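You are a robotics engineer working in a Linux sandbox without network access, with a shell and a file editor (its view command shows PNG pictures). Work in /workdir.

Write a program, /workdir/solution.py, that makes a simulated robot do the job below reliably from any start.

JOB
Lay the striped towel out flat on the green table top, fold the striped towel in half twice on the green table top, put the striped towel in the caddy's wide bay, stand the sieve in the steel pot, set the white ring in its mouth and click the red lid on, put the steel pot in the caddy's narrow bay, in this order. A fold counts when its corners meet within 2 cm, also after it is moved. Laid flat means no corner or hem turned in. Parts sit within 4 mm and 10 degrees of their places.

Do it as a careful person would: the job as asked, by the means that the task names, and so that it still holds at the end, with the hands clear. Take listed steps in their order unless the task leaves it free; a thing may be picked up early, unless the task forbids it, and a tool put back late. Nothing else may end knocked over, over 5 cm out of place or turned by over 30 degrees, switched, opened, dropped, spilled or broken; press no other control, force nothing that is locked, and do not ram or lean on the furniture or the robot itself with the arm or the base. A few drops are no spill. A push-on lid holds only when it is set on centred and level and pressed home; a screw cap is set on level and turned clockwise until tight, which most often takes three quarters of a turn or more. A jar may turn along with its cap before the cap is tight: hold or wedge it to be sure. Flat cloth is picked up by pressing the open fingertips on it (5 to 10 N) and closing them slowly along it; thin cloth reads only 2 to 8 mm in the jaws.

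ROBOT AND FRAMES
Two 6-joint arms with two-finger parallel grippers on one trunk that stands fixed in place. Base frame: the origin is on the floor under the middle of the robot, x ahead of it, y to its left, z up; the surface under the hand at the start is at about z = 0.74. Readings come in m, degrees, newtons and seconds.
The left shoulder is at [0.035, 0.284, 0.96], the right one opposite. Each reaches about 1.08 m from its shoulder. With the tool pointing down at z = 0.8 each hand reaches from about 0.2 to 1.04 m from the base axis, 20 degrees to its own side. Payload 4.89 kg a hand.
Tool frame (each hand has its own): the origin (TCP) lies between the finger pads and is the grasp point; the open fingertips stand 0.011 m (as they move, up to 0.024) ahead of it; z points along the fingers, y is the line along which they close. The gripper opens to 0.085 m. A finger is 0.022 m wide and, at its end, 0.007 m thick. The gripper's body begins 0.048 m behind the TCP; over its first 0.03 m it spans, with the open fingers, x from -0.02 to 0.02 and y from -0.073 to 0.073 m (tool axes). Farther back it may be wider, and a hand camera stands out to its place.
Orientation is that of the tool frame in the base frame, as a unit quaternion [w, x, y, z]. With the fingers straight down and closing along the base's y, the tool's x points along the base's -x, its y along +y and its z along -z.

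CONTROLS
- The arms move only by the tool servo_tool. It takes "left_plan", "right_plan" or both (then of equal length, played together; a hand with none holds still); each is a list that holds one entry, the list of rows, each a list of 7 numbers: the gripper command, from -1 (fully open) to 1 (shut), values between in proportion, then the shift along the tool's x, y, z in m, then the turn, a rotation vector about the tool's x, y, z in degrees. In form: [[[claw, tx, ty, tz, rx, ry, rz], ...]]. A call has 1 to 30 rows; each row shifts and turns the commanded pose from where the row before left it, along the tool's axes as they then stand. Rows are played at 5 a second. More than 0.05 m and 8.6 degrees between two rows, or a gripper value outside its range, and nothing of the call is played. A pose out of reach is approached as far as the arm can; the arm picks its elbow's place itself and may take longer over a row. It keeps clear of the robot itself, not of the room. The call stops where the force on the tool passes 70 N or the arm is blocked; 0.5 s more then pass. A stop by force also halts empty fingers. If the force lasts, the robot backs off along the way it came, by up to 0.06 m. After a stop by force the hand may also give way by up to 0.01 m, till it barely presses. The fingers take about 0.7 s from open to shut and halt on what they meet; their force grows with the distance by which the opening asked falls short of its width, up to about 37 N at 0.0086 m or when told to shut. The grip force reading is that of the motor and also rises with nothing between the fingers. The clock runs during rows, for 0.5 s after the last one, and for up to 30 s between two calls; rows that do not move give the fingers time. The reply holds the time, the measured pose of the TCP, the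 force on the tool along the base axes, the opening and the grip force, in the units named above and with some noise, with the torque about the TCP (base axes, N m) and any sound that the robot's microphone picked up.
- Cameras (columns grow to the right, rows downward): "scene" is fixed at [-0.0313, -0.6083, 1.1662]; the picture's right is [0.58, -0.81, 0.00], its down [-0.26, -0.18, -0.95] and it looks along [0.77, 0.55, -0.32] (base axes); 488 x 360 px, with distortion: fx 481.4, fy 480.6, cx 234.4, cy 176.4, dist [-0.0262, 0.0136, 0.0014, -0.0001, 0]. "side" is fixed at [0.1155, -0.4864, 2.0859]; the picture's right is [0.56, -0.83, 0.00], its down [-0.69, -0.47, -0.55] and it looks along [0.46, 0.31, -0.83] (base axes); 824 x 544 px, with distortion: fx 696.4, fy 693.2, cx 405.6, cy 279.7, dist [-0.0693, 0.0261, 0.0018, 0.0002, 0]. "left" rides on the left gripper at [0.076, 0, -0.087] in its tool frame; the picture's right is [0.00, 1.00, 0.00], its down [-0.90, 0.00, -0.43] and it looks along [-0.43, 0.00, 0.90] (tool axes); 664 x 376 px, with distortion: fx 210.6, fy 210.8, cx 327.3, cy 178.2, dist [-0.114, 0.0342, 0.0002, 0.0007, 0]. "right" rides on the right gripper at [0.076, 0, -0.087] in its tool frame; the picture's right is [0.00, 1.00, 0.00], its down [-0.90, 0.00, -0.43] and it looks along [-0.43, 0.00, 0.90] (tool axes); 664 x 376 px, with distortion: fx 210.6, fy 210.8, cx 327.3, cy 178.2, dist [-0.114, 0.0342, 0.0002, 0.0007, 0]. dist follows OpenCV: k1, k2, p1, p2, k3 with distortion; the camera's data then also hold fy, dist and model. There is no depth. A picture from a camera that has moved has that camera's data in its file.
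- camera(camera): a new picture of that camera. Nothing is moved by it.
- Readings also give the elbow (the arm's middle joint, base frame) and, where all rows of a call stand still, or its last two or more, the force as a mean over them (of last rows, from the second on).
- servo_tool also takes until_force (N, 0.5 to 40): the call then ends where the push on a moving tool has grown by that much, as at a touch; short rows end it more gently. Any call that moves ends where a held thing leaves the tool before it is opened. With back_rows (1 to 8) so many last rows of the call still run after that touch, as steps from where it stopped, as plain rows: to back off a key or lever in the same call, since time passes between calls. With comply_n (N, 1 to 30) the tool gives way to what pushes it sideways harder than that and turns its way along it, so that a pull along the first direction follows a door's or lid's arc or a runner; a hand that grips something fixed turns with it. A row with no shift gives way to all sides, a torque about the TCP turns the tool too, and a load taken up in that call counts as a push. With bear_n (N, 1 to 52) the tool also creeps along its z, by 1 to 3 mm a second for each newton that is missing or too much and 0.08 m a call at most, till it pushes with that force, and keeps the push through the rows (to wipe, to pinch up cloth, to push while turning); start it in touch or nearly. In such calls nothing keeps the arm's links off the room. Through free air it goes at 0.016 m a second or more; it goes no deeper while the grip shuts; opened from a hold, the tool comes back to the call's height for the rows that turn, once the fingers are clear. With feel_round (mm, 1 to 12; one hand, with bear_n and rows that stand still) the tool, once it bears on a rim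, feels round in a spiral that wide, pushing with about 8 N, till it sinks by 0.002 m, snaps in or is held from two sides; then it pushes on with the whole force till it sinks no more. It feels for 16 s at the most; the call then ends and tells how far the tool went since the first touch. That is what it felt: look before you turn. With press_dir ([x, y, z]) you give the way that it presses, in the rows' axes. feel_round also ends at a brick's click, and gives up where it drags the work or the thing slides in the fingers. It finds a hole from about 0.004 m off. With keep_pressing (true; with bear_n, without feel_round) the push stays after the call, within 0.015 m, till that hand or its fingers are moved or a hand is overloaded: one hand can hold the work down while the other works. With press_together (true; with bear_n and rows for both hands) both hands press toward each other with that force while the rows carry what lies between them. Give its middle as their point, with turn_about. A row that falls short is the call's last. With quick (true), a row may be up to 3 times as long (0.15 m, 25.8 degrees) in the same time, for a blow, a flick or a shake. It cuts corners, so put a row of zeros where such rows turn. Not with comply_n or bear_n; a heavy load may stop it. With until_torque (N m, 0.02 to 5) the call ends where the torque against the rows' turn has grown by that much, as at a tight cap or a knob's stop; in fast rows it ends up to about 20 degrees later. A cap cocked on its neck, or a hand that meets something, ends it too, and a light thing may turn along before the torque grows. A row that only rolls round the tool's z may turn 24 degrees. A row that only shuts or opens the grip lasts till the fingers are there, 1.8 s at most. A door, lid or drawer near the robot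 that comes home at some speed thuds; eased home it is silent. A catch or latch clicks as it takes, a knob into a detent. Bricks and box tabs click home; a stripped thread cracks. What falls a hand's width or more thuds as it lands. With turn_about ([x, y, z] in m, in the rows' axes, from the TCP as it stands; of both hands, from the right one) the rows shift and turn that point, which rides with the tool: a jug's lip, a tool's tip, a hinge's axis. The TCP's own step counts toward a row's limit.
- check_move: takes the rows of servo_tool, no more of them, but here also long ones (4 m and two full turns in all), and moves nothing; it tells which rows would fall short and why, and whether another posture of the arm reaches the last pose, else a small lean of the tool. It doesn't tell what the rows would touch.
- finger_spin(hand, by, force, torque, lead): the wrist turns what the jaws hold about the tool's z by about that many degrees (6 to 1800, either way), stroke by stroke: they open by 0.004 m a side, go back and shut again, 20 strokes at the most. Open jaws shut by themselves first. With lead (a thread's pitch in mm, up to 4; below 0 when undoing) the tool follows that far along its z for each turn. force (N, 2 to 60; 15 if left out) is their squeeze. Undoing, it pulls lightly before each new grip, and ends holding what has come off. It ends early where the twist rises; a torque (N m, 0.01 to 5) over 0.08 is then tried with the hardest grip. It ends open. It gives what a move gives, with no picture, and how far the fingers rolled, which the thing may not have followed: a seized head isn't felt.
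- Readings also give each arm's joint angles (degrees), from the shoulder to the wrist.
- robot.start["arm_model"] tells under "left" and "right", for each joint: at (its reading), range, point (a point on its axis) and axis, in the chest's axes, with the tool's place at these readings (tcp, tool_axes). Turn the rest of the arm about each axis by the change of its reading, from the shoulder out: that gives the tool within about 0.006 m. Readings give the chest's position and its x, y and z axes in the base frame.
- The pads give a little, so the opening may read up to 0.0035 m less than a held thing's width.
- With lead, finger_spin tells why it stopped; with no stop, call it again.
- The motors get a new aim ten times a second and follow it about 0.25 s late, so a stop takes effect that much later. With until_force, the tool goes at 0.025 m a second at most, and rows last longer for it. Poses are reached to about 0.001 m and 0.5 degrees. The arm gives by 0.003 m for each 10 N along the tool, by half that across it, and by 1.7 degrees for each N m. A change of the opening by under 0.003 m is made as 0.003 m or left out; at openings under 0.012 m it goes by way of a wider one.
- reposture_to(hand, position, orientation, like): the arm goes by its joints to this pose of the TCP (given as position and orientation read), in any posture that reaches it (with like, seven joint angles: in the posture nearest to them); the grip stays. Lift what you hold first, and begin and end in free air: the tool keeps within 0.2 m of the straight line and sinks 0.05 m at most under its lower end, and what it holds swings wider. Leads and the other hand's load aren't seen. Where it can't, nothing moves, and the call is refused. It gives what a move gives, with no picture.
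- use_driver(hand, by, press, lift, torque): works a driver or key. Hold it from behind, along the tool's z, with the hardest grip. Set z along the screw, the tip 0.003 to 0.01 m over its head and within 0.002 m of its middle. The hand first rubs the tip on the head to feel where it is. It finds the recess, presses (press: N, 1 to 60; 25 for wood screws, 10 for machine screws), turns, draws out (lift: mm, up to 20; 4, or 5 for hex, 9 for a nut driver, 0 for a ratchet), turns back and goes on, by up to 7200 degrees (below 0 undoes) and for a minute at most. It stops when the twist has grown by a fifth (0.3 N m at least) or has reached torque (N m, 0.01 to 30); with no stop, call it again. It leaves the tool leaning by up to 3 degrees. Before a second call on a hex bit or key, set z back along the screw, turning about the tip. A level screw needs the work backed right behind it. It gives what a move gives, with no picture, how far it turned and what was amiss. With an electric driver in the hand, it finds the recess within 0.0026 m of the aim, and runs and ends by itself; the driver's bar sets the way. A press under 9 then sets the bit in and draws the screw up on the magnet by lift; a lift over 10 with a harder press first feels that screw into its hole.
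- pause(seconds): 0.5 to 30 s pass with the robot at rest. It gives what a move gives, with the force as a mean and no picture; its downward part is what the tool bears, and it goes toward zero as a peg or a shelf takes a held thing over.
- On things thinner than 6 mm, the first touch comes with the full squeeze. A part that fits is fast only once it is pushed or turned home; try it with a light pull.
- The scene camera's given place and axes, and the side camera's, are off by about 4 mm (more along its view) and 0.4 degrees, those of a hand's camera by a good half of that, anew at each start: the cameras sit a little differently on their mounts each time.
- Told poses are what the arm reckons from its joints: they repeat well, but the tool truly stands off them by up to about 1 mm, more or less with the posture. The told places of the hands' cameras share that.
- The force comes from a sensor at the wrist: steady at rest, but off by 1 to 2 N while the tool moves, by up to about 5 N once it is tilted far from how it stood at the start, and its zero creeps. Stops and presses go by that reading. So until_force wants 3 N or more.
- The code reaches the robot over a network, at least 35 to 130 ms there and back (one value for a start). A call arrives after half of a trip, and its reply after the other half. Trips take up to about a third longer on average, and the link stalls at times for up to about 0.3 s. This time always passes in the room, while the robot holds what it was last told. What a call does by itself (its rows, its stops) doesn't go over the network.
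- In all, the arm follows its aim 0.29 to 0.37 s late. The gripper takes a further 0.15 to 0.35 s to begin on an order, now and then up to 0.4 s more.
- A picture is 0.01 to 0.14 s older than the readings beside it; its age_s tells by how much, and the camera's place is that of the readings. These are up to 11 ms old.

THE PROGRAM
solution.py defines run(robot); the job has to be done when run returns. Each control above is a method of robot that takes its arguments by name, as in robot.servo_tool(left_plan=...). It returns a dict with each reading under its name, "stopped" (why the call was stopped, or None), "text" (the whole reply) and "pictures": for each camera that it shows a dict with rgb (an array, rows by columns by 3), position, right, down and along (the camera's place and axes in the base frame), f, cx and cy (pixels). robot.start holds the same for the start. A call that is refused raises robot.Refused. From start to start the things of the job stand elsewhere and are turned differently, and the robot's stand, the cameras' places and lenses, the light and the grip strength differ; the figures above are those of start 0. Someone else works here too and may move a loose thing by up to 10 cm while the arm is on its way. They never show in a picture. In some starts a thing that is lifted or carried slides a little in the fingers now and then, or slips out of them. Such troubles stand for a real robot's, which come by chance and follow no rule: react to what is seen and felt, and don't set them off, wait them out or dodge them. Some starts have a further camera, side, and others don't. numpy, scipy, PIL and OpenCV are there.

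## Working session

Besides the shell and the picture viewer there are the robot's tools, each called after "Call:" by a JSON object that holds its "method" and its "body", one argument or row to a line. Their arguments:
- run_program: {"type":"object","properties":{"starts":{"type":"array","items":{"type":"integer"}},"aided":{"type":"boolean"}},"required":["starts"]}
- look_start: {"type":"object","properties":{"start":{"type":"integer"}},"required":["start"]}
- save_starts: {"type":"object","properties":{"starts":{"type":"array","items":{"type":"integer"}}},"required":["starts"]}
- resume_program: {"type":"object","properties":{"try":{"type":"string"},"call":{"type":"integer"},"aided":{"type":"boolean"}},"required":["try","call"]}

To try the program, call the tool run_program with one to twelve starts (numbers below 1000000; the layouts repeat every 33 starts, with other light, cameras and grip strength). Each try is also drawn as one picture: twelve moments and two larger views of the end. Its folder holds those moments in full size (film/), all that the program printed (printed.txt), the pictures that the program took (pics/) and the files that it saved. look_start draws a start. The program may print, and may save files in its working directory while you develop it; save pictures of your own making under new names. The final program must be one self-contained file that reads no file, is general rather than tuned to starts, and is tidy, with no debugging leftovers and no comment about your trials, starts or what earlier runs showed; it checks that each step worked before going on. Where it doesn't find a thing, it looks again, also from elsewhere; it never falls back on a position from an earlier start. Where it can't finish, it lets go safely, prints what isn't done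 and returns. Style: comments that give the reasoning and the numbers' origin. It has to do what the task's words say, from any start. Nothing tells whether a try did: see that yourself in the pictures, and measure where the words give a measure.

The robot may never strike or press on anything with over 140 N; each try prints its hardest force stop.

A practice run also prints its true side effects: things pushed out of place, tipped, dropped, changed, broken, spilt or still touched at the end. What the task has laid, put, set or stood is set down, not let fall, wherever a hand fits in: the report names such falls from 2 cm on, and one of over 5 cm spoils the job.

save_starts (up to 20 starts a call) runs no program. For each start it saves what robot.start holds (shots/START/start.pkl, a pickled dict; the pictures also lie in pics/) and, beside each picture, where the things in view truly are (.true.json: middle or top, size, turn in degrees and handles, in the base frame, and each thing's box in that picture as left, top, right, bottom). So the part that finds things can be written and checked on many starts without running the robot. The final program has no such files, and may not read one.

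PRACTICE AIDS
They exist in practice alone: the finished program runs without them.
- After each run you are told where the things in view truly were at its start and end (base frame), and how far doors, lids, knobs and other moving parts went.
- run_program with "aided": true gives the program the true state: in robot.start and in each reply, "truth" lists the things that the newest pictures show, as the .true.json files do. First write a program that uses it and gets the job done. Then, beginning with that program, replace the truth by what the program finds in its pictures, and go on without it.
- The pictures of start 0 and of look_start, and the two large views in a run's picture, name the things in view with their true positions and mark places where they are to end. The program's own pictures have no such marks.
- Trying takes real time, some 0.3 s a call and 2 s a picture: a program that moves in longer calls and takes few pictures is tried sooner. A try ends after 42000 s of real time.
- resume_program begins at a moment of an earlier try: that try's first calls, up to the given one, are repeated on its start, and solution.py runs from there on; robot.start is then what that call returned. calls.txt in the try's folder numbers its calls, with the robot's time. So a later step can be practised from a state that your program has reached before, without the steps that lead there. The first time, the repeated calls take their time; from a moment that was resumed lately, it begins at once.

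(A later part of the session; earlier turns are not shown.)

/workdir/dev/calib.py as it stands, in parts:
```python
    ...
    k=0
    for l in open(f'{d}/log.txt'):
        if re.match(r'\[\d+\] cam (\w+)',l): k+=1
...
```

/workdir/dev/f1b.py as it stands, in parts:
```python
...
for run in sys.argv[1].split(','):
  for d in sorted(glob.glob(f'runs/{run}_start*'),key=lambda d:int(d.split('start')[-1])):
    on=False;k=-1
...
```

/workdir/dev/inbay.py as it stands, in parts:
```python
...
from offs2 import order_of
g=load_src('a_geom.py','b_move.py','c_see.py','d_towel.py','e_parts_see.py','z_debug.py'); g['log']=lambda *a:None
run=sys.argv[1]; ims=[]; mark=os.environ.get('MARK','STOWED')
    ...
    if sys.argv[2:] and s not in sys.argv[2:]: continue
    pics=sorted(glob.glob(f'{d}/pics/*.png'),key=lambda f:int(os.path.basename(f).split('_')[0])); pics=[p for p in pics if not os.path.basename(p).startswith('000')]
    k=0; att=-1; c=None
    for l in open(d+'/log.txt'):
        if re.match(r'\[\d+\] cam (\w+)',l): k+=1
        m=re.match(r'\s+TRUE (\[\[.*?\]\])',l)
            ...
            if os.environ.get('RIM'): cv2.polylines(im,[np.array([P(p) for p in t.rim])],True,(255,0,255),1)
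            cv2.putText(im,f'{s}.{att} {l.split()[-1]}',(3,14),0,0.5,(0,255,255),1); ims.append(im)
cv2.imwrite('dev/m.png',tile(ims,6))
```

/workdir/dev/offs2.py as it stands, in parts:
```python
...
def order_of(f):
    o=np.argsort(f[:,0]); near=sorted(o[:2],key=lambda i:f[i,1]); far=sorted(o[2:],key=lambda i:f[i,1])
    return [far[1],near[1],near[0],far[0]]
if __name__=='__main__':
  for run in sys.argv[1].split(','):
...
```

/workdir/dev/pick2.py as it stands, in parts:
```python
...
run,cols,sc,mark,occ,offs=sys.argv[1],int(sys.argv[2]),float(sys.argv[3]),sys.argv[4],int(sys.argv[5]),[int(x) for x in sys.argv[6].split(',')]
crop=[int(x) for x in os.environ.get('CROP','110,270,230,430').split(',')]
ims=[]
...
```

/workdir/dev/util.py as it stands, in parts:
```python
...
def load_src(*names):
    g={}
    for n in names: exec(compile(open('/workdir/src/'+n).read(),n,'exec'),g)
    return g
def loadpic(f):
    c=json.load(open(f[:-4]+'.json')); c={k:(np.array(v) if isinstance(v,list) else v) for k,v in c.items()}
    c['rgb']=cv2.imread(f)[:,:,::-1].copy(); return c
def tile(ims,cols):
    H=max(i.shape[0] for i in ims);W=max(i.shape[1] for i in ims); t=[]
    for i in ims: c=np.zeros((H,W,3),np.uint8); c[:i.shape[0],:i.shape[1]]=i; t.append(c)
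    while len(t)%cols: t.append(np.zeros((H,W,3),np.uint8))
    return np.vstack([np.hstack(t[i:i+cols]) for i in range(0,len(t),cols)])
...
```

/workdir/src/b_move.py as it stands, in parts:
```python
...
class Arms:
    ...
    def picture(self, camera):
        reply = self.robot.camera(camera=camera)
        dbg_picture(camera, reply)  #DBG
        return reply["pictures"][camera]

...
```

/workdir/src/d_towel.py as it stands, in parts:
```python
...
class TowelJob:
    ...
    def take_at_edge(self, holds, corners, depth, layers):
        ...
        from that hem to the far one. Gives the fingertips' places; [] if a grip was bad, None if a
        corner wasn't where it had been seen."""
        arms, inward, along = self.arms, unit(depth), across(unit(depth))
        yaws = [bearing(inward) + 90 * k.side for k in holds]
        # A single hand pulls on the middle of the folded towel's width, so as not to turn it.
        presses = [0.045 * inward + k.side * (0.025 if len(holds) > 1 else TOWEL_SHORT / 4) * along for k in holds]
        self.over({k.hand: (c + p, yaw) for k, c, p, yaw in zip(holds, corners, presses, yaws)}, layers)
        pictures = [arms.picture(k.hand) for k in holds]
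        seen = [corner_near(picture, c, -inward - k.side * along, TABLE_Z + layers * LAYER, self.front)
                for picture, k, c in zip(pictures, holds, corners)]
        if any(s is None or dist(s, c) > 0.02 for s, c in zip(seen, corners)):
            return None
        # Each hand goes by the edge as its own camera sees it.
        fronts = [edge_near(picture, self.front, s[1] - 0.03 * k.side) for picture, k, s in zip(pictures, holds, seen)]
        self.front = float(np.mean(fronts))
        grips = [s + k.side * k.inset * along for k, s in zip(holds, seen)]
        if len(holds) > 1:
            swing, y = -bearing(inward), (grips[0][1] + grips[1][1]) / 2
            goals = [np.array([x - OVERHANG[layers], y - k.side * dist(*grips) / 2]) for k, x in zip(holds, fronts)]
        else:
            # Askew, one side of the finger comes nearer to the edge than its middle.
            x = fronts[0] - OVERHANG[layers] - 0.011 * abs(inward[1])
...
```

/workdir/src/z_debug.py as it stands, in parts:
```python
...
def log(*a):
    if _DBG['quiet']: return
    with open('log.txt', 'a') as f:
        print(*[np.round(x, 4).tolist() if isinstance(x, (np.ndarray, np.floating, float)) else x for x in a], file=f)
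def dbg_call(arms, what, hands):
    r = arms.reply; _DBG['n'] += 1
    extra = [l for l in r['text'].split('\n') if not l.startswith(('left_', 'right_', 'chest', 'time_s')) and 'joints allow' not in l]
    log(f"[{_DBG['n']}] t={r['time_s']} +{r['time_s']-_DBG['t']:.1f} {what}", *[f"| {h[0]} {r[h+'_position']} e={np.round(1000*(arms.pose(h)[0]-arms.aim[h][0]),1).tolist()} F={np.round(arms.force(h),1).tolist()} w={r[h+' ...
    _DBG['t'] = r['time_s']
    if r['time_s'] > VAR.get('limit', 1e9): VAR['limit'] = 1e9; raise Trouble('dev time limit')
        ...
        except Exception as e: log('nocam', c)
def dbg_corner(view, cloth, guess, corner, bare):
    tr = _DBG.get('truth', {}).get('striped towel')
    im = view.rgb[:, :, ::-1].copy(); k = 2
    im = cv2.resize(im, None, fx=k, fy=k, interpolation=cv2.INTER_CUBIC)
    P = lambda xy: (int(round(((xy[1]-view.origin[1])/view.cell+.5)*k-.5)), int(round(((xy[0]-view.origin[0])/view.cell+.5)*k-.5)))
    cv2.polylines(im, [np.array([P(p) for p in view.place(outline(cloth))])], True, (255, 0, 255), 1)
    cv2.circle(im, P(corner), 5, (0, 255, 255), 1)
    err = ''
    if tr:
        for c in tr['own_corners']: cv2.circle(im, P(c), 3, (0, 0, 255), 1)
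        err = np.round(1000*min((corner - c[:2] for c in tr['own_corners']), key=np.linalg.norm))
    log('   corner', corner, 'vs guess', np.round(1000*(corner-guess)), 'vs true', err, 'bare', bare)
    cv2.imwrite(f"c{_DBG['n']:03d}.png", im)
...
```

```bash
cd /workdir; cat > dev/pick3.py <<'EOF'
import cv2,numpy as np,sys,glob,os,re
sys.path.insert(0,'dev'); from util import tile
# pick3.py RUN cols scale MARK offsets [start.occurrence ...] : pictures counted from every occurrence of the mark
run,cols,sc,mark,offs=sys.argv[1],int(sys.argv[2]),float(sys.argv[3]),sys.argv[4],[int(x) for x in sys.argv[5].split(',')]
crop=[int(x) for x in os.environ.get('CROP','110,270,230,430').split(',')]
ims=[]
for d in sorted(glob.glob(f'runs/{run}_start*'),key=lambda d:int(d.split('start')[-1])):
    s=d.split('start')[-1]
    pics=sorted(glob.glob(f'{d}/pics/*.png'),key=lambda f:int(os.path.basename(f).split('_')[0])); pics=[p for p in pics if not os.path.basename(p).startswith('000')]
    k=0; att=-1
    for l in open(f'{d}/log.txt'):
        if l.startswith('FLAT'): att+=1
        if re.match(mark,l) and (not sys.argv[6:] or f'{s}.{att}' in sys.argv[6:] or s in sys.argv[6:]):
            for o in offs:
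                if k+o>=len(pics): continue
                f=pics[k+o]; im=cv2.imread(f)
                im=im[crop[0]:crop[1],crop[2]:crop[3]] if im.shape[1]==664 else cv2.resize(im,(crop[3]-crop[2],crop[1]-crop[0]),interpolation=cv2.INTER_AREA)
                im=cv2.resize(im,None,fx=sc,fy=sc,interpolation=cv2.INTER_CUBIC); cv2.putText(im,f'{s}.{att} '+os.path.basename(f)[:-4],(4,14),0,0.45,(0,255,255),1); ims.append(im)
        if re.match(r'\[\d+\] cam (\w+)',l): k+=1
cv2.imwrite('dev/m.png',tile(ims,cols))
EOF
CROP=90,250,240,440 python3 dev/pick3.py 025 6 1.4 FOLD1 -4,-2 198.0 200.0 203.1 205.0 208.0 211.1 212.0 212.1 212.2 213.0 215.1 215.2 217.1 218.1 219.0
```

```text
(no output)
```

View /workdir/dev/m.png

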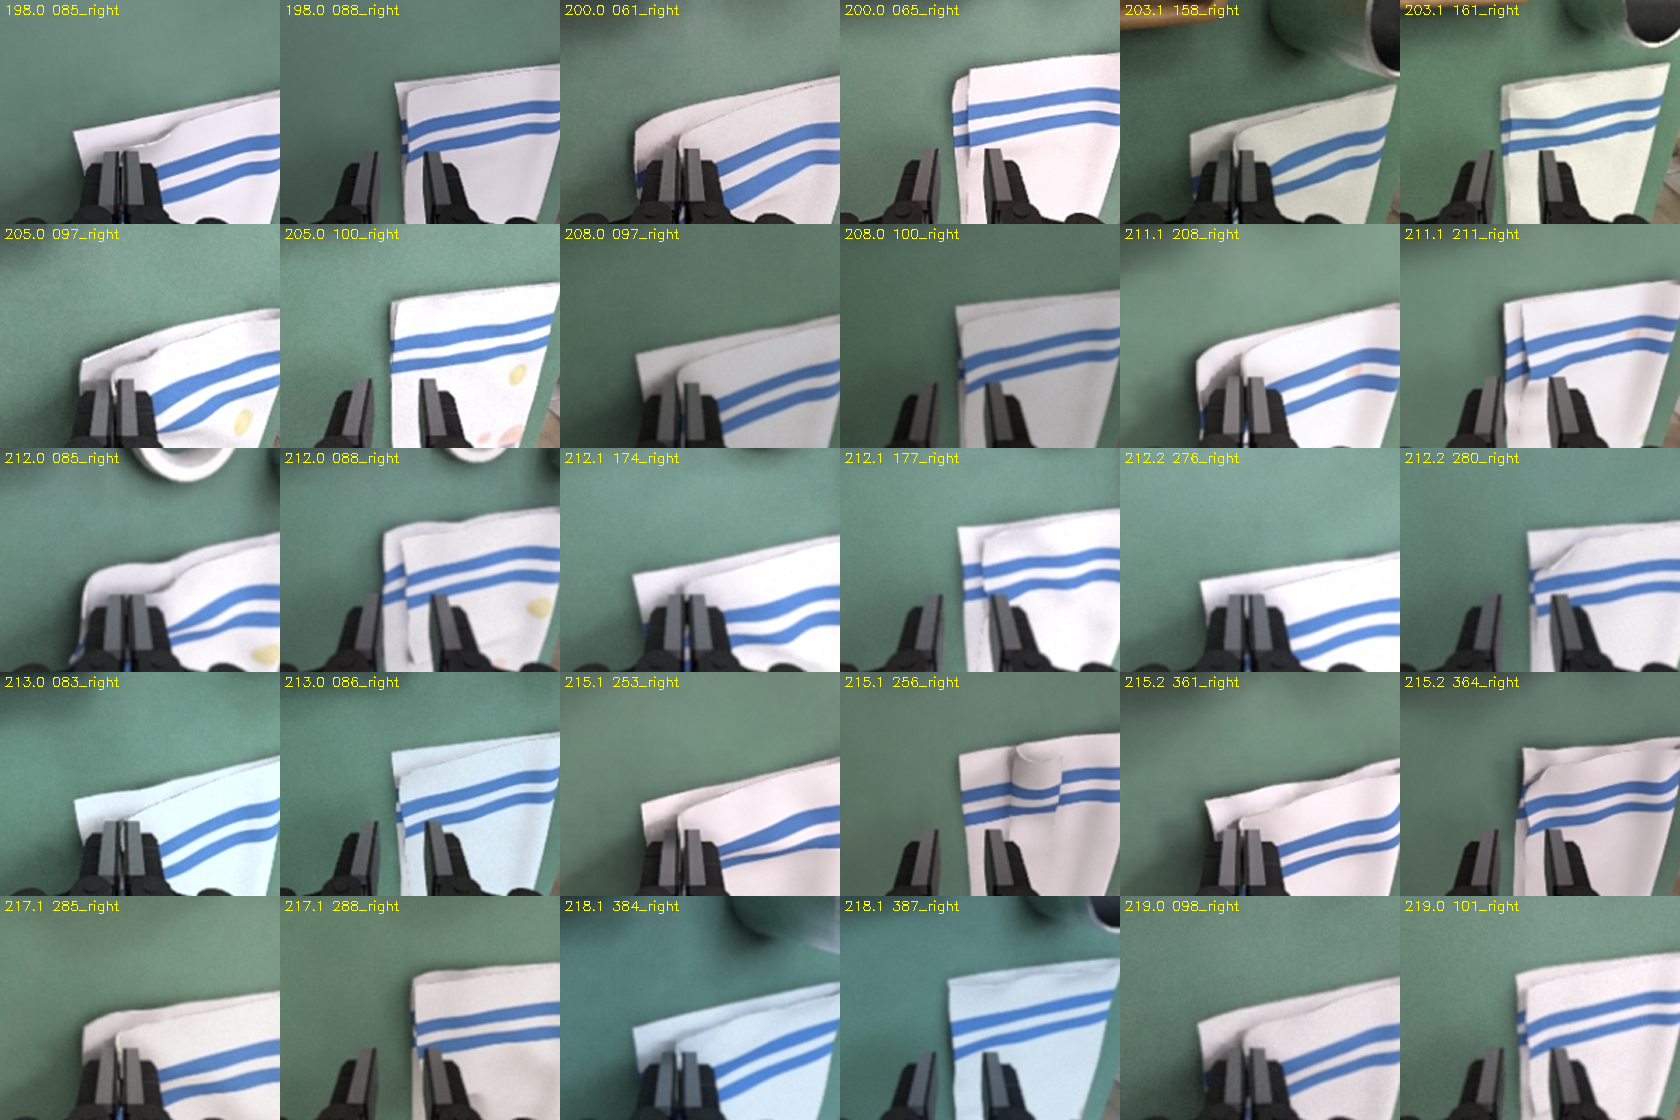

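```bash
cd /workdir; cat > dev/f2.py <<'EOF'
# f2.py RUN: details of fold 2 per attempt
import sys,glob,re,numpy as np,ast
sys.path.insert(0,'dev'); from offs2 import order_of,r
for run in sys.argv[1].split(','):
  for d in sorted(glob.glob(f'runs/{run}_start*'),key=lambda d:int(d.split('start')[-1])):
    on=False;k=-1
    for l in open(d+'/log.txt'):
        m=re.match(r'\s+TRUE (\[\[.*?\]\])',l)
        if m: last=np.array(ast.literal_eval(m[1]))
        if l.startswith('FLAT'): k+=1; o=order_of(last); on=False
        if l.startswith('TURNED\n'): on=True; seen=[]; tr=[]; tcp=None; t0=last[o]; rel=None
        if not on: continue
        if m: tr.append((last[o],tcp))
        m=re.search(r'\| l (\[.*?\]).*? w=([\d.]+)',l)
        if m: tcp=np.array(ast.literal_eval(m[1]))
        if l.startswith('edge'): pl=np.array(ast.literal_eval(re.search(r'(\[\[.*\]\])',l)[1]))[0]; fr=float(re.findall(r'0\.\d+',l)[0]); ang=float(l.split()[-1]); tr=[]
        m=re.match(r'release (\w+) (\[.*\]) (.*)',l)
        if m: rel=np.array(ast.literal_eval(m[2]))
        m=re.search(r'corner (\[.*?\])',l)
        if m: seen.append(np.array(ast.literal_eval(m[1])))
        if l.startswith('FOLD2'):
            on=False; c=last[o]
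            if rel is None: continue
            a=np.radians(ang); R=np.array([[np.cos(a),np.sin(a)],[-np.sin(a),np.cos(a)]]); f=lambda v:r(R@v[:2])
            g=tr[1][0]; mid=tr[2][0]; pre=tr[3][0]
            print(f"{d.split('start')[-1]}.{k} fr {r(fr)} ang {ang:.0f} see1 {f(seen[0]-t0[3,:2])}{f(seen[0]-t0[2,:2])} z{r(t0[[3,2],2]-.74)} grip3 {f(g[3,:2]-pl)}{r(g[3,2]-.74)} grip2 {f(g[2,:2]-pl)} see2 {f(seen[-1]-mid[0,:2])}{f(seen[-1]-mid[1,:2])} z{r(mid[:2,2]-.74)} moved0 {f(c[0]-mid[0])} fin3-rel {f(c[3,:2]-rel)} 3-0 {f(c[3]-c[0])} 2-1 {f(c[2]-c[1])}")
EOF
python3 dev/f2.py 025,024
```

```text
198.0 fr 607 ang 8 see1 [2, 2][0, -4] z[1, 12] grip3 [-18, -59]-1 grip2 [-12, -55] see2 [1, 0][4, -16] z[2, 21] moved0 [1, 0] fin3-rel [25, -58] 3-0 [15, 3] 2-1 [10, 3]
200.0 fr 602 ang 9 see1 [-3, -2][2, -13] z[8, 7] grip3 [-12, -59]1 grip2 [-19, -47] see2 [1, -5][1, -2] z[2, 3] moved0 [0, 0] fin3-rel [17, -53] 3-0 [7, 2] 2-1 [17, 13]
200.1 fr 602 ang 9 see1 [-3, -2][-10, -5] z[4, 15] grip3 [-13, -58]1 grip2 [-8, -55] see2 [0, -3][2, -1] z[1, 5] moved0 [1, 0] fin3-rel [11, -58] 3-0 [-1, -1] 2-1 [1, 1]
200.2 fr 602 ang 8 see1 [-7, -1][-4, -4] z[9, 11] grip3 [-6, -60]8 grip2 [-11, -59] see2 [1, -2][6, -2] z[1, 3] moved0 [0, 0] fin3-rel [5, -60] 3-0 [-5, -2] 2-1 [7, 1]
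203.0 fr 605 ang 9 see1 [-5, 0][2, -6] z[4, 3] grip3 [-12, -57]5 grip2 [-19, -54] see2 [1, -3][7, -1] z[1, 5] moved0 [0, 1] fin3-rel [22, -55] 3-0 [12, 1] 2-1 [29, 9]
203.1 fr 605 ang 8 see1 [-1, -3][-1, -5] z[2, 9] grip3 [-14, -56]1 grip2 [-14, -56] see2 [1, -3][5, -7] z[1, 3] moved0 [0, -1] fin3-rel [17, -56] 3-0 [7, 2] 2-1 [11, 0]
205.0 fr 606 ang 8 see1 [0, 3][2, 0] z[5, 7] grip3 [-14, -63]3 grip2 [-17, -60] see2 [1, 2][4, 0] z[3, 5] moved0 [1, -1] fin3-rel [18, -62] 3-0 [8, 1] 2-1 [16, 2]
208.0 fr 609 ang 9 see1 [3, -2][-5, -4] z[1, 11] grip3 [-18, -58]-3 grip2 [-6, -54] see2 [0, -2][5, 1] z[11, 8] moved0 [6, -3] fin3-rel [24, -57] 3-0 [8, 4] 2-1 [11, 8]
211.0 fr 605 ang 9 see1 [-1, 1][2, -10] z[5, 6] grip3 [-14, -60]4 grip2 [-17, -49] see2 [-2, -1][3, 2] z[2, 3] moved0 [0, 0] fin3-rel [13, -56] 3-0 [0, 3] 2-1 [11, 13]
211.1 fr 604 ang 8 see1 [-1, 0][-1, -14] z[6, 4] grip3 [-14, -60]7 grip2 [-14, -45] see2 [-1, 0][3, -2] z[1, 3] moved0 [0, -1] fin3-rel [15, -58] 3-0 [4, 4] 2-1 [10, 14]
212.0 fr 605 ang 9 see1 [-1, -3][-7, -14] z[9, 5] grip3 [-13, -58]7 grip2 [-8, -48] see2 [1, -2][12, 1] z[1, 8] moved0 [1, 0] fin3-rel [11, -56] 3-0 [0, 2] 2-1 [15, 17]
212.1 fr 605 ang 9 see1 [0, -2][-2, -15] z[1, 12] grip3 [-16, -58]-1 grip2 [-15, -46] see2 [2, -2][1, -2] z[3, 4] moved0 [1, 0] fin3-rel [20, -57] 3-0 [10, 1] 2-1 [13, 15]
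212.2 fr 605 ang 9 see1 [0, -3][-16, -13] z[2, 22] grip3 [-14, -57]-2 grip2 [4, -45] see2 [1, -3][9, -2] z[1, 3] moved0 [4, -1] fin3-rel [13, -57] 3-0 [-1, 1] 2-1 [-28, 33]
213.0 fr 606 ang 8 see1 [2, -2][-11, -5] z[1, 12] grip3 [-18, -57]0 grip2 [-5, -54] see2 [2, -3][11, -4] z[1, 5] moved0 [3, 0] fin3-rel [24, -56] 3-0 [12, 1] 2-1 [14, 0]
213.1 fr 606 ang 8 see1 [2, -3][-1, -7] z[2, 4] grip3 [-18, -56]3 grip2 [-14, -53] see2 [2, -2][0, -9] z[1, 9] moved0 [0, 0] fin3-rel [25, -56] 3-0 [16, 2] 2-1 [12, -2]
215.0 fr 603 ang 9 see1 [-2, 1][-5, -1] z[1, 8] grip3 [-13, -59]3 grip2 [-10, -58] see2 [-7, -6][-1, 1] z[1, 8] moved0 [0, 0] fin3-rel [14, -60] 3-0 [-3, -7] 2-1 [0, 3]
215.2 fr 603 ang 9 see1 [-4, 1][-21, -10] z[9, 16] grip3 [-9, -61]12 grip2 [7, -49] see2 [-2, -1][-10, -16] z[15, 2] moved0 [0, -4] fin3-rel [11, -60] 3-0 [-2, 3] 2-1 [-19, -8]
217.0 fr 654 ang 9 see1 [-2, 1][-4, -5] z[6, 7] grip3 [-14, -60]9 grip2 [-12, -55] see2 [0, 2][2, -1] z[6, 11] moved0 [1, -1] fin3-rel [15, -61] 3-0 [3, 2] 2-1 [8, 4]
217.1 fr 654 ang 9 see1 [-3, 1][-6, 0] z[9, 10] grip3 [-11, -64]5 grip2 [-10, -60] see2 [-3, -1][3, 4] z[4, 9] moved0 [0, -1] fin3-rel [12, -59] 3-0 [-2, 1] 2-1 [8, 11]
218.0 fr 607 ang 8 see1 [1, -4][2, -5] z[2, 4] grip3 [-17, -55]6 grip2 [-17, -54] see2 [4, -4][4, -7] z[1, 3] moved0 [1, 0] fin3-rel [22, -56] 3-0 [14, 0] 2-1 [15, -1]
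218.1 fr 607 ang 8 see1 [2, -3][-1, -5] z[2, 3] grip3 [-17, -55]1 grip2 [-14, -56] see2 [4, -5][7, -6] z[6, 6] moved0 [2, -1] fin3-rel [24, -54] 3-0 [16, 3] 2-1 [13, 0]
219.0 fr 604 ang 9 see1 [-1, 0][-7, -3] z[1, 10] grip3 [-16, -58]-1 grip2 [-8, -56] see2 [-1, -1][5, 4] z[1, 4] moved0 [1, 0] fin3-rel [20, -58] 3-0 [7, 2] 2-1 [12, 7]
219.1 fr 604 ang 8 see1 [-1, 1][-1, -7] z[8, 6] grip3 [-12, -62]8 grip2 [-12, -54] see2 [0, 0][4, 2] z[1, 9] moved0 [3, -1] fin3-rel [14, -63] 3-0 [0, -1] 2-1 [6, 8]
```

```bash
cd /workdir; cat dev/util.py; cat > dev/fingers.py <<'EOF'
import sys,re,ast; sys.path.insert(0,'dev'); from util import *
def edge_pics(run):
    """(start, attempt, stage, hand, file, true corners, logged corner) for the shut-jaw pictures before a slide"""
    out=[]
    for d in sorted(glob.glob(f'runs/{run}_start*'),key=lambda d:int(d.split('start')[-1])):
        pics=sorted(glob.glob(f'{d}/pics/*.png'),key=lambda f:int(os.path.basename(f).split('_')[0])); pics=[p for p in pics if not os.path.basename(p).startswith('000')]
        k=0; cams=[]; c=None
        for l in open(d+'/log.txt'):
            m=re.match(r'\[\d+\] cam (\w+)',l)
            if m: cams.append((m[1],pics[k])); k+=1
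            m=re.match(r'\s+TRUE (\[\[.*?\]\])',l)
            if m: c=np.array(ast.literal_eval(m[1]))
            if l.startswith('edge'):
                fr=[float(x) for x in re.findall(r'0\.\d+',l.split('[[')[0])]
                for (h,f),x in zip(cams[-len(fr):],fr): out.append((d.split('start')[-1],h,f,c,x))
    return out
if __name__=='__main__':
    ims=[];seen=set()
    for s,h,f,c,x in edge_pics('025'):
        if (s,h) in seen: continue
        seen.add((s,h)); im=cv2.resize(cv2.imread(f)[180:260,290:370],None,fx=3.5,fy=3.5,interpolation=cv2.INTER_CUBIC); p=loadpic(f)
        cv2.putText(im,f'{s} {h} {x:.4f}',(3,14),0,0.5,(0,0,255),1); u=int((p['cx']-290+.5)*3.5); cv2.line(im,(u,20),(u,50),(0,0,255),1); ims.append(im)
    cv2.imwrite('dev/m.png',tile(ims,6))
EOF
python3 dev/fingers.py
```

```text
import json,glob,pickle,cv2,numpy as np,os
def load_src(*names):
    g={}
    for n in names: exec(compile(open('/workdir/src/'+n).read(),n,'exec'),g)
    return g
def loadpic(f):
    c=json.load(open(f[:-4]+'.json')); c={k:(np.array(v) if isinstance(v,list) else v) for k,v in c.items()}
    c['rgb']=cv2.imread(f)[:,:,::-1].copy(); return c
def tile(ims,cols):
    H=max(i.shape[0] for i in ims);W=max(i.shape[1] for i in ims); t=[]
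    for i in ims: c=np.zeros((H,W,3),np.uint8); c[:i.shape[0],:i.shape[1]]=i; t.append(c)
    while len(t)%cols: t.append(np.zeros((H,W,3),np.uint8))
    return np.vstack([np.hstack(t[i:i+cols]) for i in range(0,len(t),cols)])
def edit(p,*pairs):
    s=open(p).read()
    for a,b in pairs:
        assert s.count(a)==1,(s.count(a),a)
        s=s.replace(a,b)
    open(p,'w').write(s)
```

View /workdir/dev/m.png

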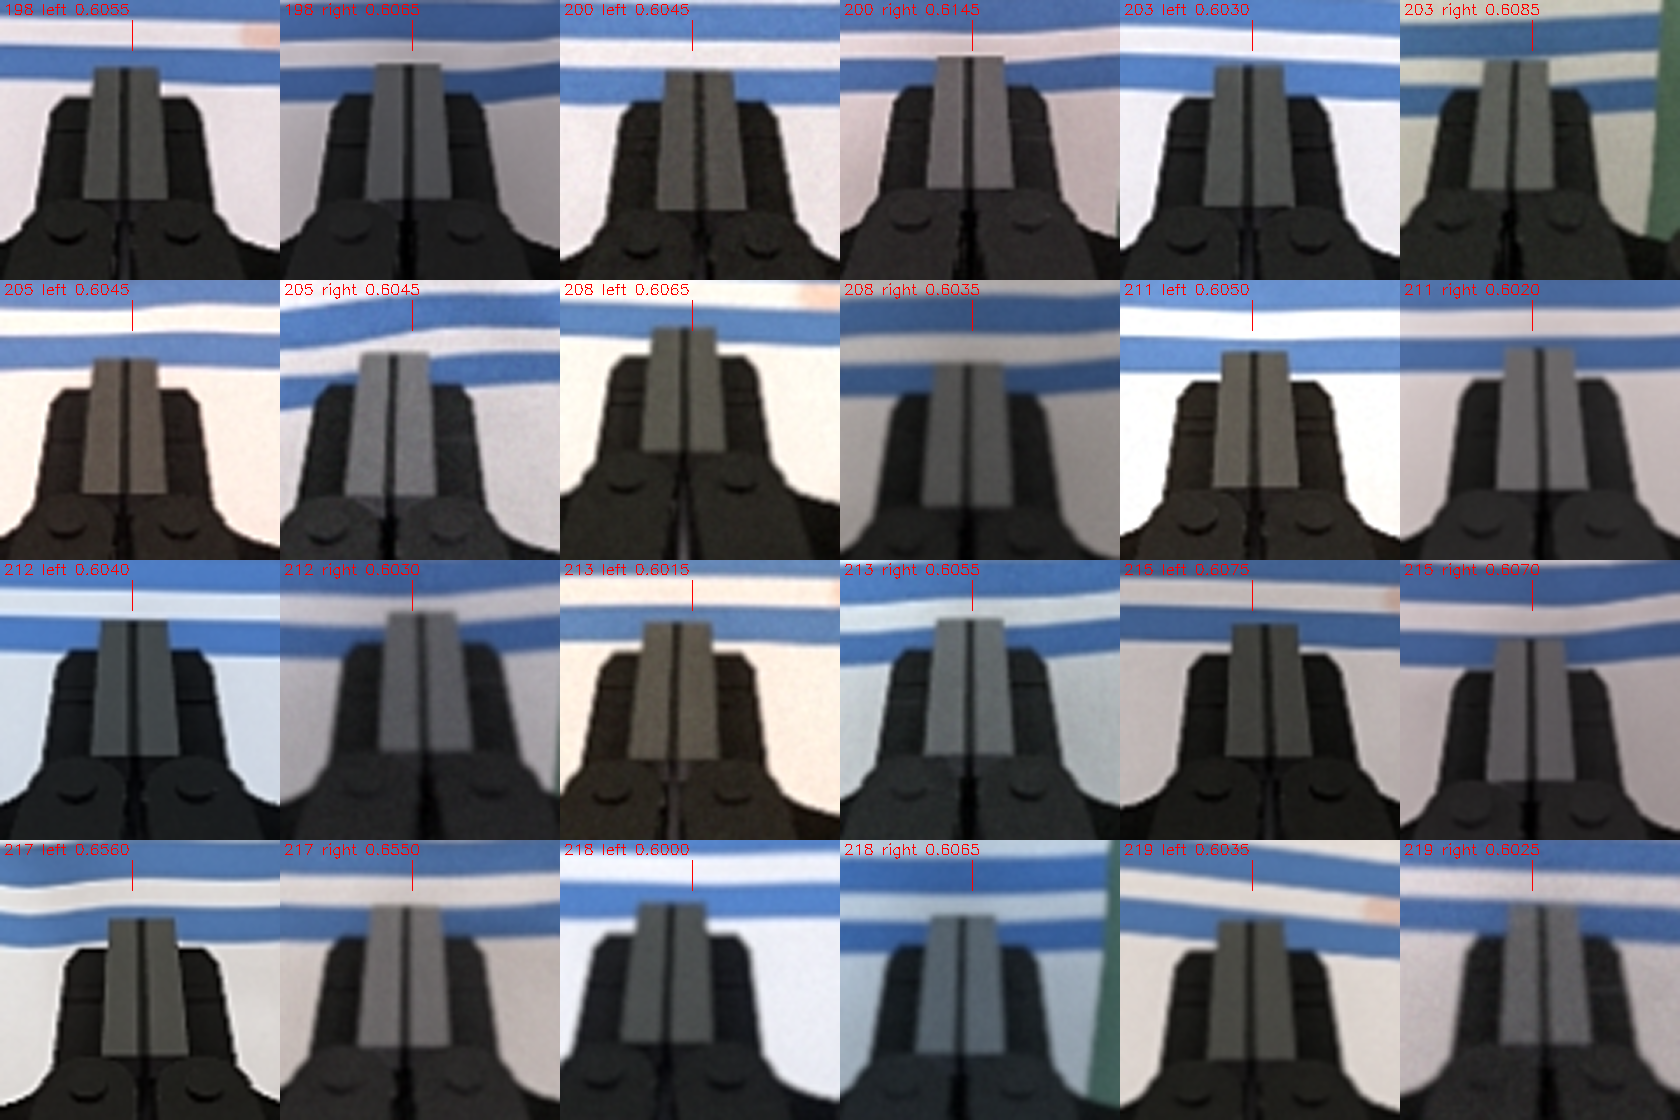

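```bash
cd /workdir; cat > dev/fingers2.py <<'EOF'
import sys; sys.path.insert(0,'dev'); from fingers import *
g=load_src('a_geom.py','b_move.py','c_see.py','d_towel.py','e_parts_see.py','z_debug.py'); g['log']=lambda *a:None; g['dbg_corner']=lambda *a:None
project=g['project']
def mount_error(picture, p, axes):
    foot = p + axes @ [0.011, 0, -0.0135]
    u, v = project(picture, foot)
    steps = np.arange(-14, 14.01, 0.25)
    grey = cv2.GaussianBlur(picture["rgb"].mean(2).astype(np.float32), (0, 0), 0.7)
    def mean(us, vs):
        return cv2.remap(grey, np.float32(np.meshgrid(us, vs)).transpose(1, 2, 0).copy(), None, cv2.INTER_LINEAR).mean()
    rows = v - np.arange(14, 27)
    du = max(steps, key=lambda d: min(mean([u + d - 5], rows), mean([u + d + 5], rows)) - mean(u+d+np.array([-.7,.7]), rows))
    columns = u + du + np.array([-8, -6, -4, 4, 6, 8])
    dv = max(steps, key=lambda d: mean(columns, [v + d - 1]) - mean(columns, [v + d + 1]))
    return du,dv,-(foot - picture["position"]) @ picture["along"] / picture["f"] * np.array([du, dv])
E=[]
for s,h,f,c,x in edge_pics(sys.argv[1]):
    p=loadpic(f); C=np.array([p['right'],p['down'],p['along']]).T
    T=np.array([[0,1,0],[-.902,0,-.431],[-.431,0,.902]]).T; axes=C@T.T; tcp=p['position']-axes@[0.076,0,-0.087]
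    du,dv,e=mount_error(p,tcp,axes); q=dict(p); q['position']=p['position']+e[0]*p['right']+e[1]*p['down']
    i=np.linalg.norm(c[:,:2]-tcp[:2],axis=1).argmin(); front=0.655 if x>0.63 else 0.605
    out=f'{s} {h:5} du {du:5} dv {dv:5} yaw {g["bearing"](axes[:,0]):4.0f} z {1000*(c[i,2]-.74):3.0f}'
    for pic in(p,q):
        fr=g['edge_near'](pic,front+1e-5,c[i,1]+0.03*np.sign(tcp[1]-c[i,1])); out+=f' | fr {1000*(fr-front):5.1f}'
        if np.linalg.norm(c[i,:2]-tcp[:2])<0.07:
            k=g['corner_near'](pic,c[i,:2],np.sign(c[i,:2]-tcp[:2]),0.742,front)
            if k is not None:
                out+=f' err {np.round(1000*(k-c[i,:2]))}'
                if c[i,2]<0.7425: E.append((pic is q,h,k-c[i,:2]))
    print(out)
for fix in(0,1):
    for h in('left','right'):
        e=1000*np.array([x for a,b,x in E if a==fix and b==h]); print(fix,h,len(e),e.mean(0),e.std(0))
EOF
python3 dev/fingers2.py 025 > /tmp/o.txt; tail -4 /tmp/o.txt; awk 'NR%4==1' /tmp/o.txt | head -40; python3 - <<'EOF'
import json,glob
for f in glob.glob('/workdir/shots/[0-9]/pics/000_left.json')[:5]: print(json.load(open(f)))
EOF
```

```text
0 left 29 [-1.6693  0.4987] [2.5035 1.97  ]
0 right 30 [ 0.5932 -1.1464] [1.946  1.9733]
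1 left 29 [-1.0739  0.1149] [1.2043 1.0704]
1 right 30 [-0.1128 -1.0284] [1.1916 1.289 ]
198 left  du  -2.5 dv -1.75 yaw   84 z   1 | fr   0.0 err [-2.  1.] | fr   1.0 err [-1. -0.]
198 left  du  -2.5 dv -1.75 yaw  -82 z  12 | fr   2.0 | fr   1.0
200 left  du  2.25 dv   2.0 yaw  -81 z   7 | fr  -3.0 | fr  -1.5
200 left  du   2.0 dv   2.0 yaw   87 z   3 | fr  -1.5 err [-0. -1.] | fr  -2.5 err [-1.  0.]
200 left  du   2.0 dv   2.0 yaw   93 z  10 | fr   0.0 err [-3. -2.] | fr   0.0 err [-4. -1.]
200 left  du  2.25 dv   2.0 yaw  -82 z  11 | fr  -2.5 | fr  -1.0
203 left  du  -1.0 dv  0.25 yaw  -82 z   3 | fr  -0.5 | fr  -1.0
203 right du -5.75 dv  -4.0 yaw  -89 z   1 | fr   3.5 err [ 4. -2.] | fr   0.5 err [ 1. -0.]
205 right du  -6.0 dv   3.0 yaw  -88 z   1 | fr   0.0 err [-0.  0.] | fr  -2.5 err [-3. -2.]
205 right du  -6.0 dv   3.0 yaw  -89 z   3 | fr   0.0 | fr  -2.0
208 right du  -1.0 dv  6.25 yaw  -93 z   1 | fr  -1.0 err [-1. -0.] | fr  -1.0 err [-1. -3.]
211 right du   2.5 dv  1.25 yaw  -86 z   1 | fr  -2.5 err [-3. -1.] | fr  -1.5 err [-1. -2.]
211 right du   2.0 dv  1.25 yaw  -88 z   8 | fr  -2.5 err [-5.  1.] | fr  -1.5 err [-4.  1.]
212 right du   3.0 dv  -4.0 yaw  -84 z   6 | fr  -2.0 err [-3. -6.] | fr  -1.0 err [-2. -4.]
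212 left  du  0.25 dv -2.75 yaw  -81 z  12 | fr  -0.5 | fr  -0.5
212 right du   3.0 dv  -4.0 yaw  -93 z   1 | fr  -2.5 err [-3. -6.] | fr  -1.5 err [-2. -4.]
213 right du -0.75 dv  -3.0 yaw  -96 z   4 | fr   0.5 err [ 0. -3.] | fr   0.0 err [-0. -1.]
213 right du  -1.0 dv  -3.0 yaw  -88 z   3 | fr   1.0 | fr   0.0
213 right du -0.75 dv  -3.0 yaw -100 z   4 | fr   0.5 err [ 0. -3.] | fr   0.0 err [-0. -1.]
213 left  du -4.75 dv -1.75 yaw   89 z   3 | fr  -3.5 err [-3.  2.] | fr  -1.5 err [-1.  1.]
213 left  du -4.75 dv -1.75 yaw  -82 z  12 | fr   1.5 | fr  -1.0
215 right du  -1.0 dv   5.0 yaw  -93 z   1 | fr   1.5 err [2. 1.] | fr   1.5 err [ 2. -1.]
215 right du  -1.0 dv  4.25 yaw  -94 z  10 | fr   2.0 err [0. 3.] | fr   2.0 err [-1.  1.]
215 right du  -1.0 dv   5.0 yaw  -88 z   9 | fr   2.0 err [-0.  1.] | fr   2.0 err [-1. -1.]
215 right du  -0.5 dv  4.25 yaw  -87 z   2 | fr   2.0 | fr   2.0
217 right du  -2.0 dv   1.0 yaw  -63 z   3 | fr   2.0 | fr   1.5
217 right du -2.25 dv   1.0 yaw  -91 z   1 | fr   0.0 err [ 1. -1.] | fr  -1.0 err [-0. -1.]
217 right du  -2.5 dv  0.25 yaw -131 z   5 | fr  -2.5 | fr  -3.0
218 right du  -3.0 dv   3.0 yaw  -87 z   2 | fr   2.5 | fr   1.5
218 right du  -3.0 dv   3.0 yaw  -89 z   1 | fr   2.0 err [-0.  4.] | fr   1.0 err [-1.  2.]
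218 right du  -3.0 dv   3.0 yaw  -93 z   3 | fr   2.0 err [2. 2.] | fr   1.0 err [1. 1.]
219 left  du   0.0 dv   4.0 yaw   87 z   1 | fr  -2.5 err [-2. -3.] | fr  -2.0 err [-1. -1.]
219 left  du -0.75 dv   4.0 yaw   89 z   1 | fr  -1.0 err [-1. -4.] | fr   0.0 err [-1. -1.]
0 left 29 [-1.6693  0.4987] [2.5035 1.97  ]
{'position': [0.5001, 0.26, 1.1848], 'right': [-0.0013, 1.0, -0.0009], 'down': [0.9025, 0.0016, 0.4305], 'along': [0.4305, -0.0002, -0.9025], 'f': 210.6, 'cx': 327.3, 'cy': 178.2, 'fy': 210.8, 'dist': [-0.114, 0.0342, 0.0002, 0.0007, 0], 'model': 'radial', 'age_s': 0.024}
{'position': [0.5424, 0.3087, 1.1781], 'right': [0.0001, 1.0, 0.0005], 'down': [0.9032, -0.0003, 0.4292], 'along': [0.4292, 0.0005, -0.9032], 'f': 210.6, 'cx': 327.3, 'cy': 178.2, 'fy': 210.8, 'dist': [-0.114, 0.0342, 0.0002, 0.0007, 0], 'model': 'radial', 'age_s': 0.034}
{'position': [0.5484, 0.1802, 1.1067], 'right': [-0.0009, 1.0, -0.0001], 'down': [0.9021, 0.0009, 0.4314], 'along': [0.4314, 0.0004, -0.9021], 'f': 210.6, 'cx': 327.3, 'cy': 178.2, 'fy': 210.8, 'dist': [-0.114, 0.0342, 0.0002, 0.0007, 0], 'model': 'radial', 'age_s': 0.025}
{'position': [0.5224, 0.1683, 1.1872], 'right': [0.0014, 1.0, -0.001], 'down': [0.9027, -0.0008, 0.4303], 'along': [0.4303, -0.0014, -0.9027], 'f': 210.6, 'cx': 327.3, 'cy': 178.2, 'fy': 210.8, 'dist': [-0.114, 0.0342, 0.0002, 0.0007, 0], 'model': 'radial', 'age_s': 0.041}
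{'position': [0.5751, 0.2514, 1.1531], 'right': [0.0008, 1.0, -0.0005], 'down': [0.9031, -0.0005, 0.4297], 'along': [0.4297, -0.0008, -0.9031], 'f': 210.6, 'cx': 327.3, 'cy': 178.2, 'fy': 210.8, 'dist': [-0.114, 0.0342, 0.0002, 0.0007, 0], 'model': 'radial', 'age_s': 0.028}
```

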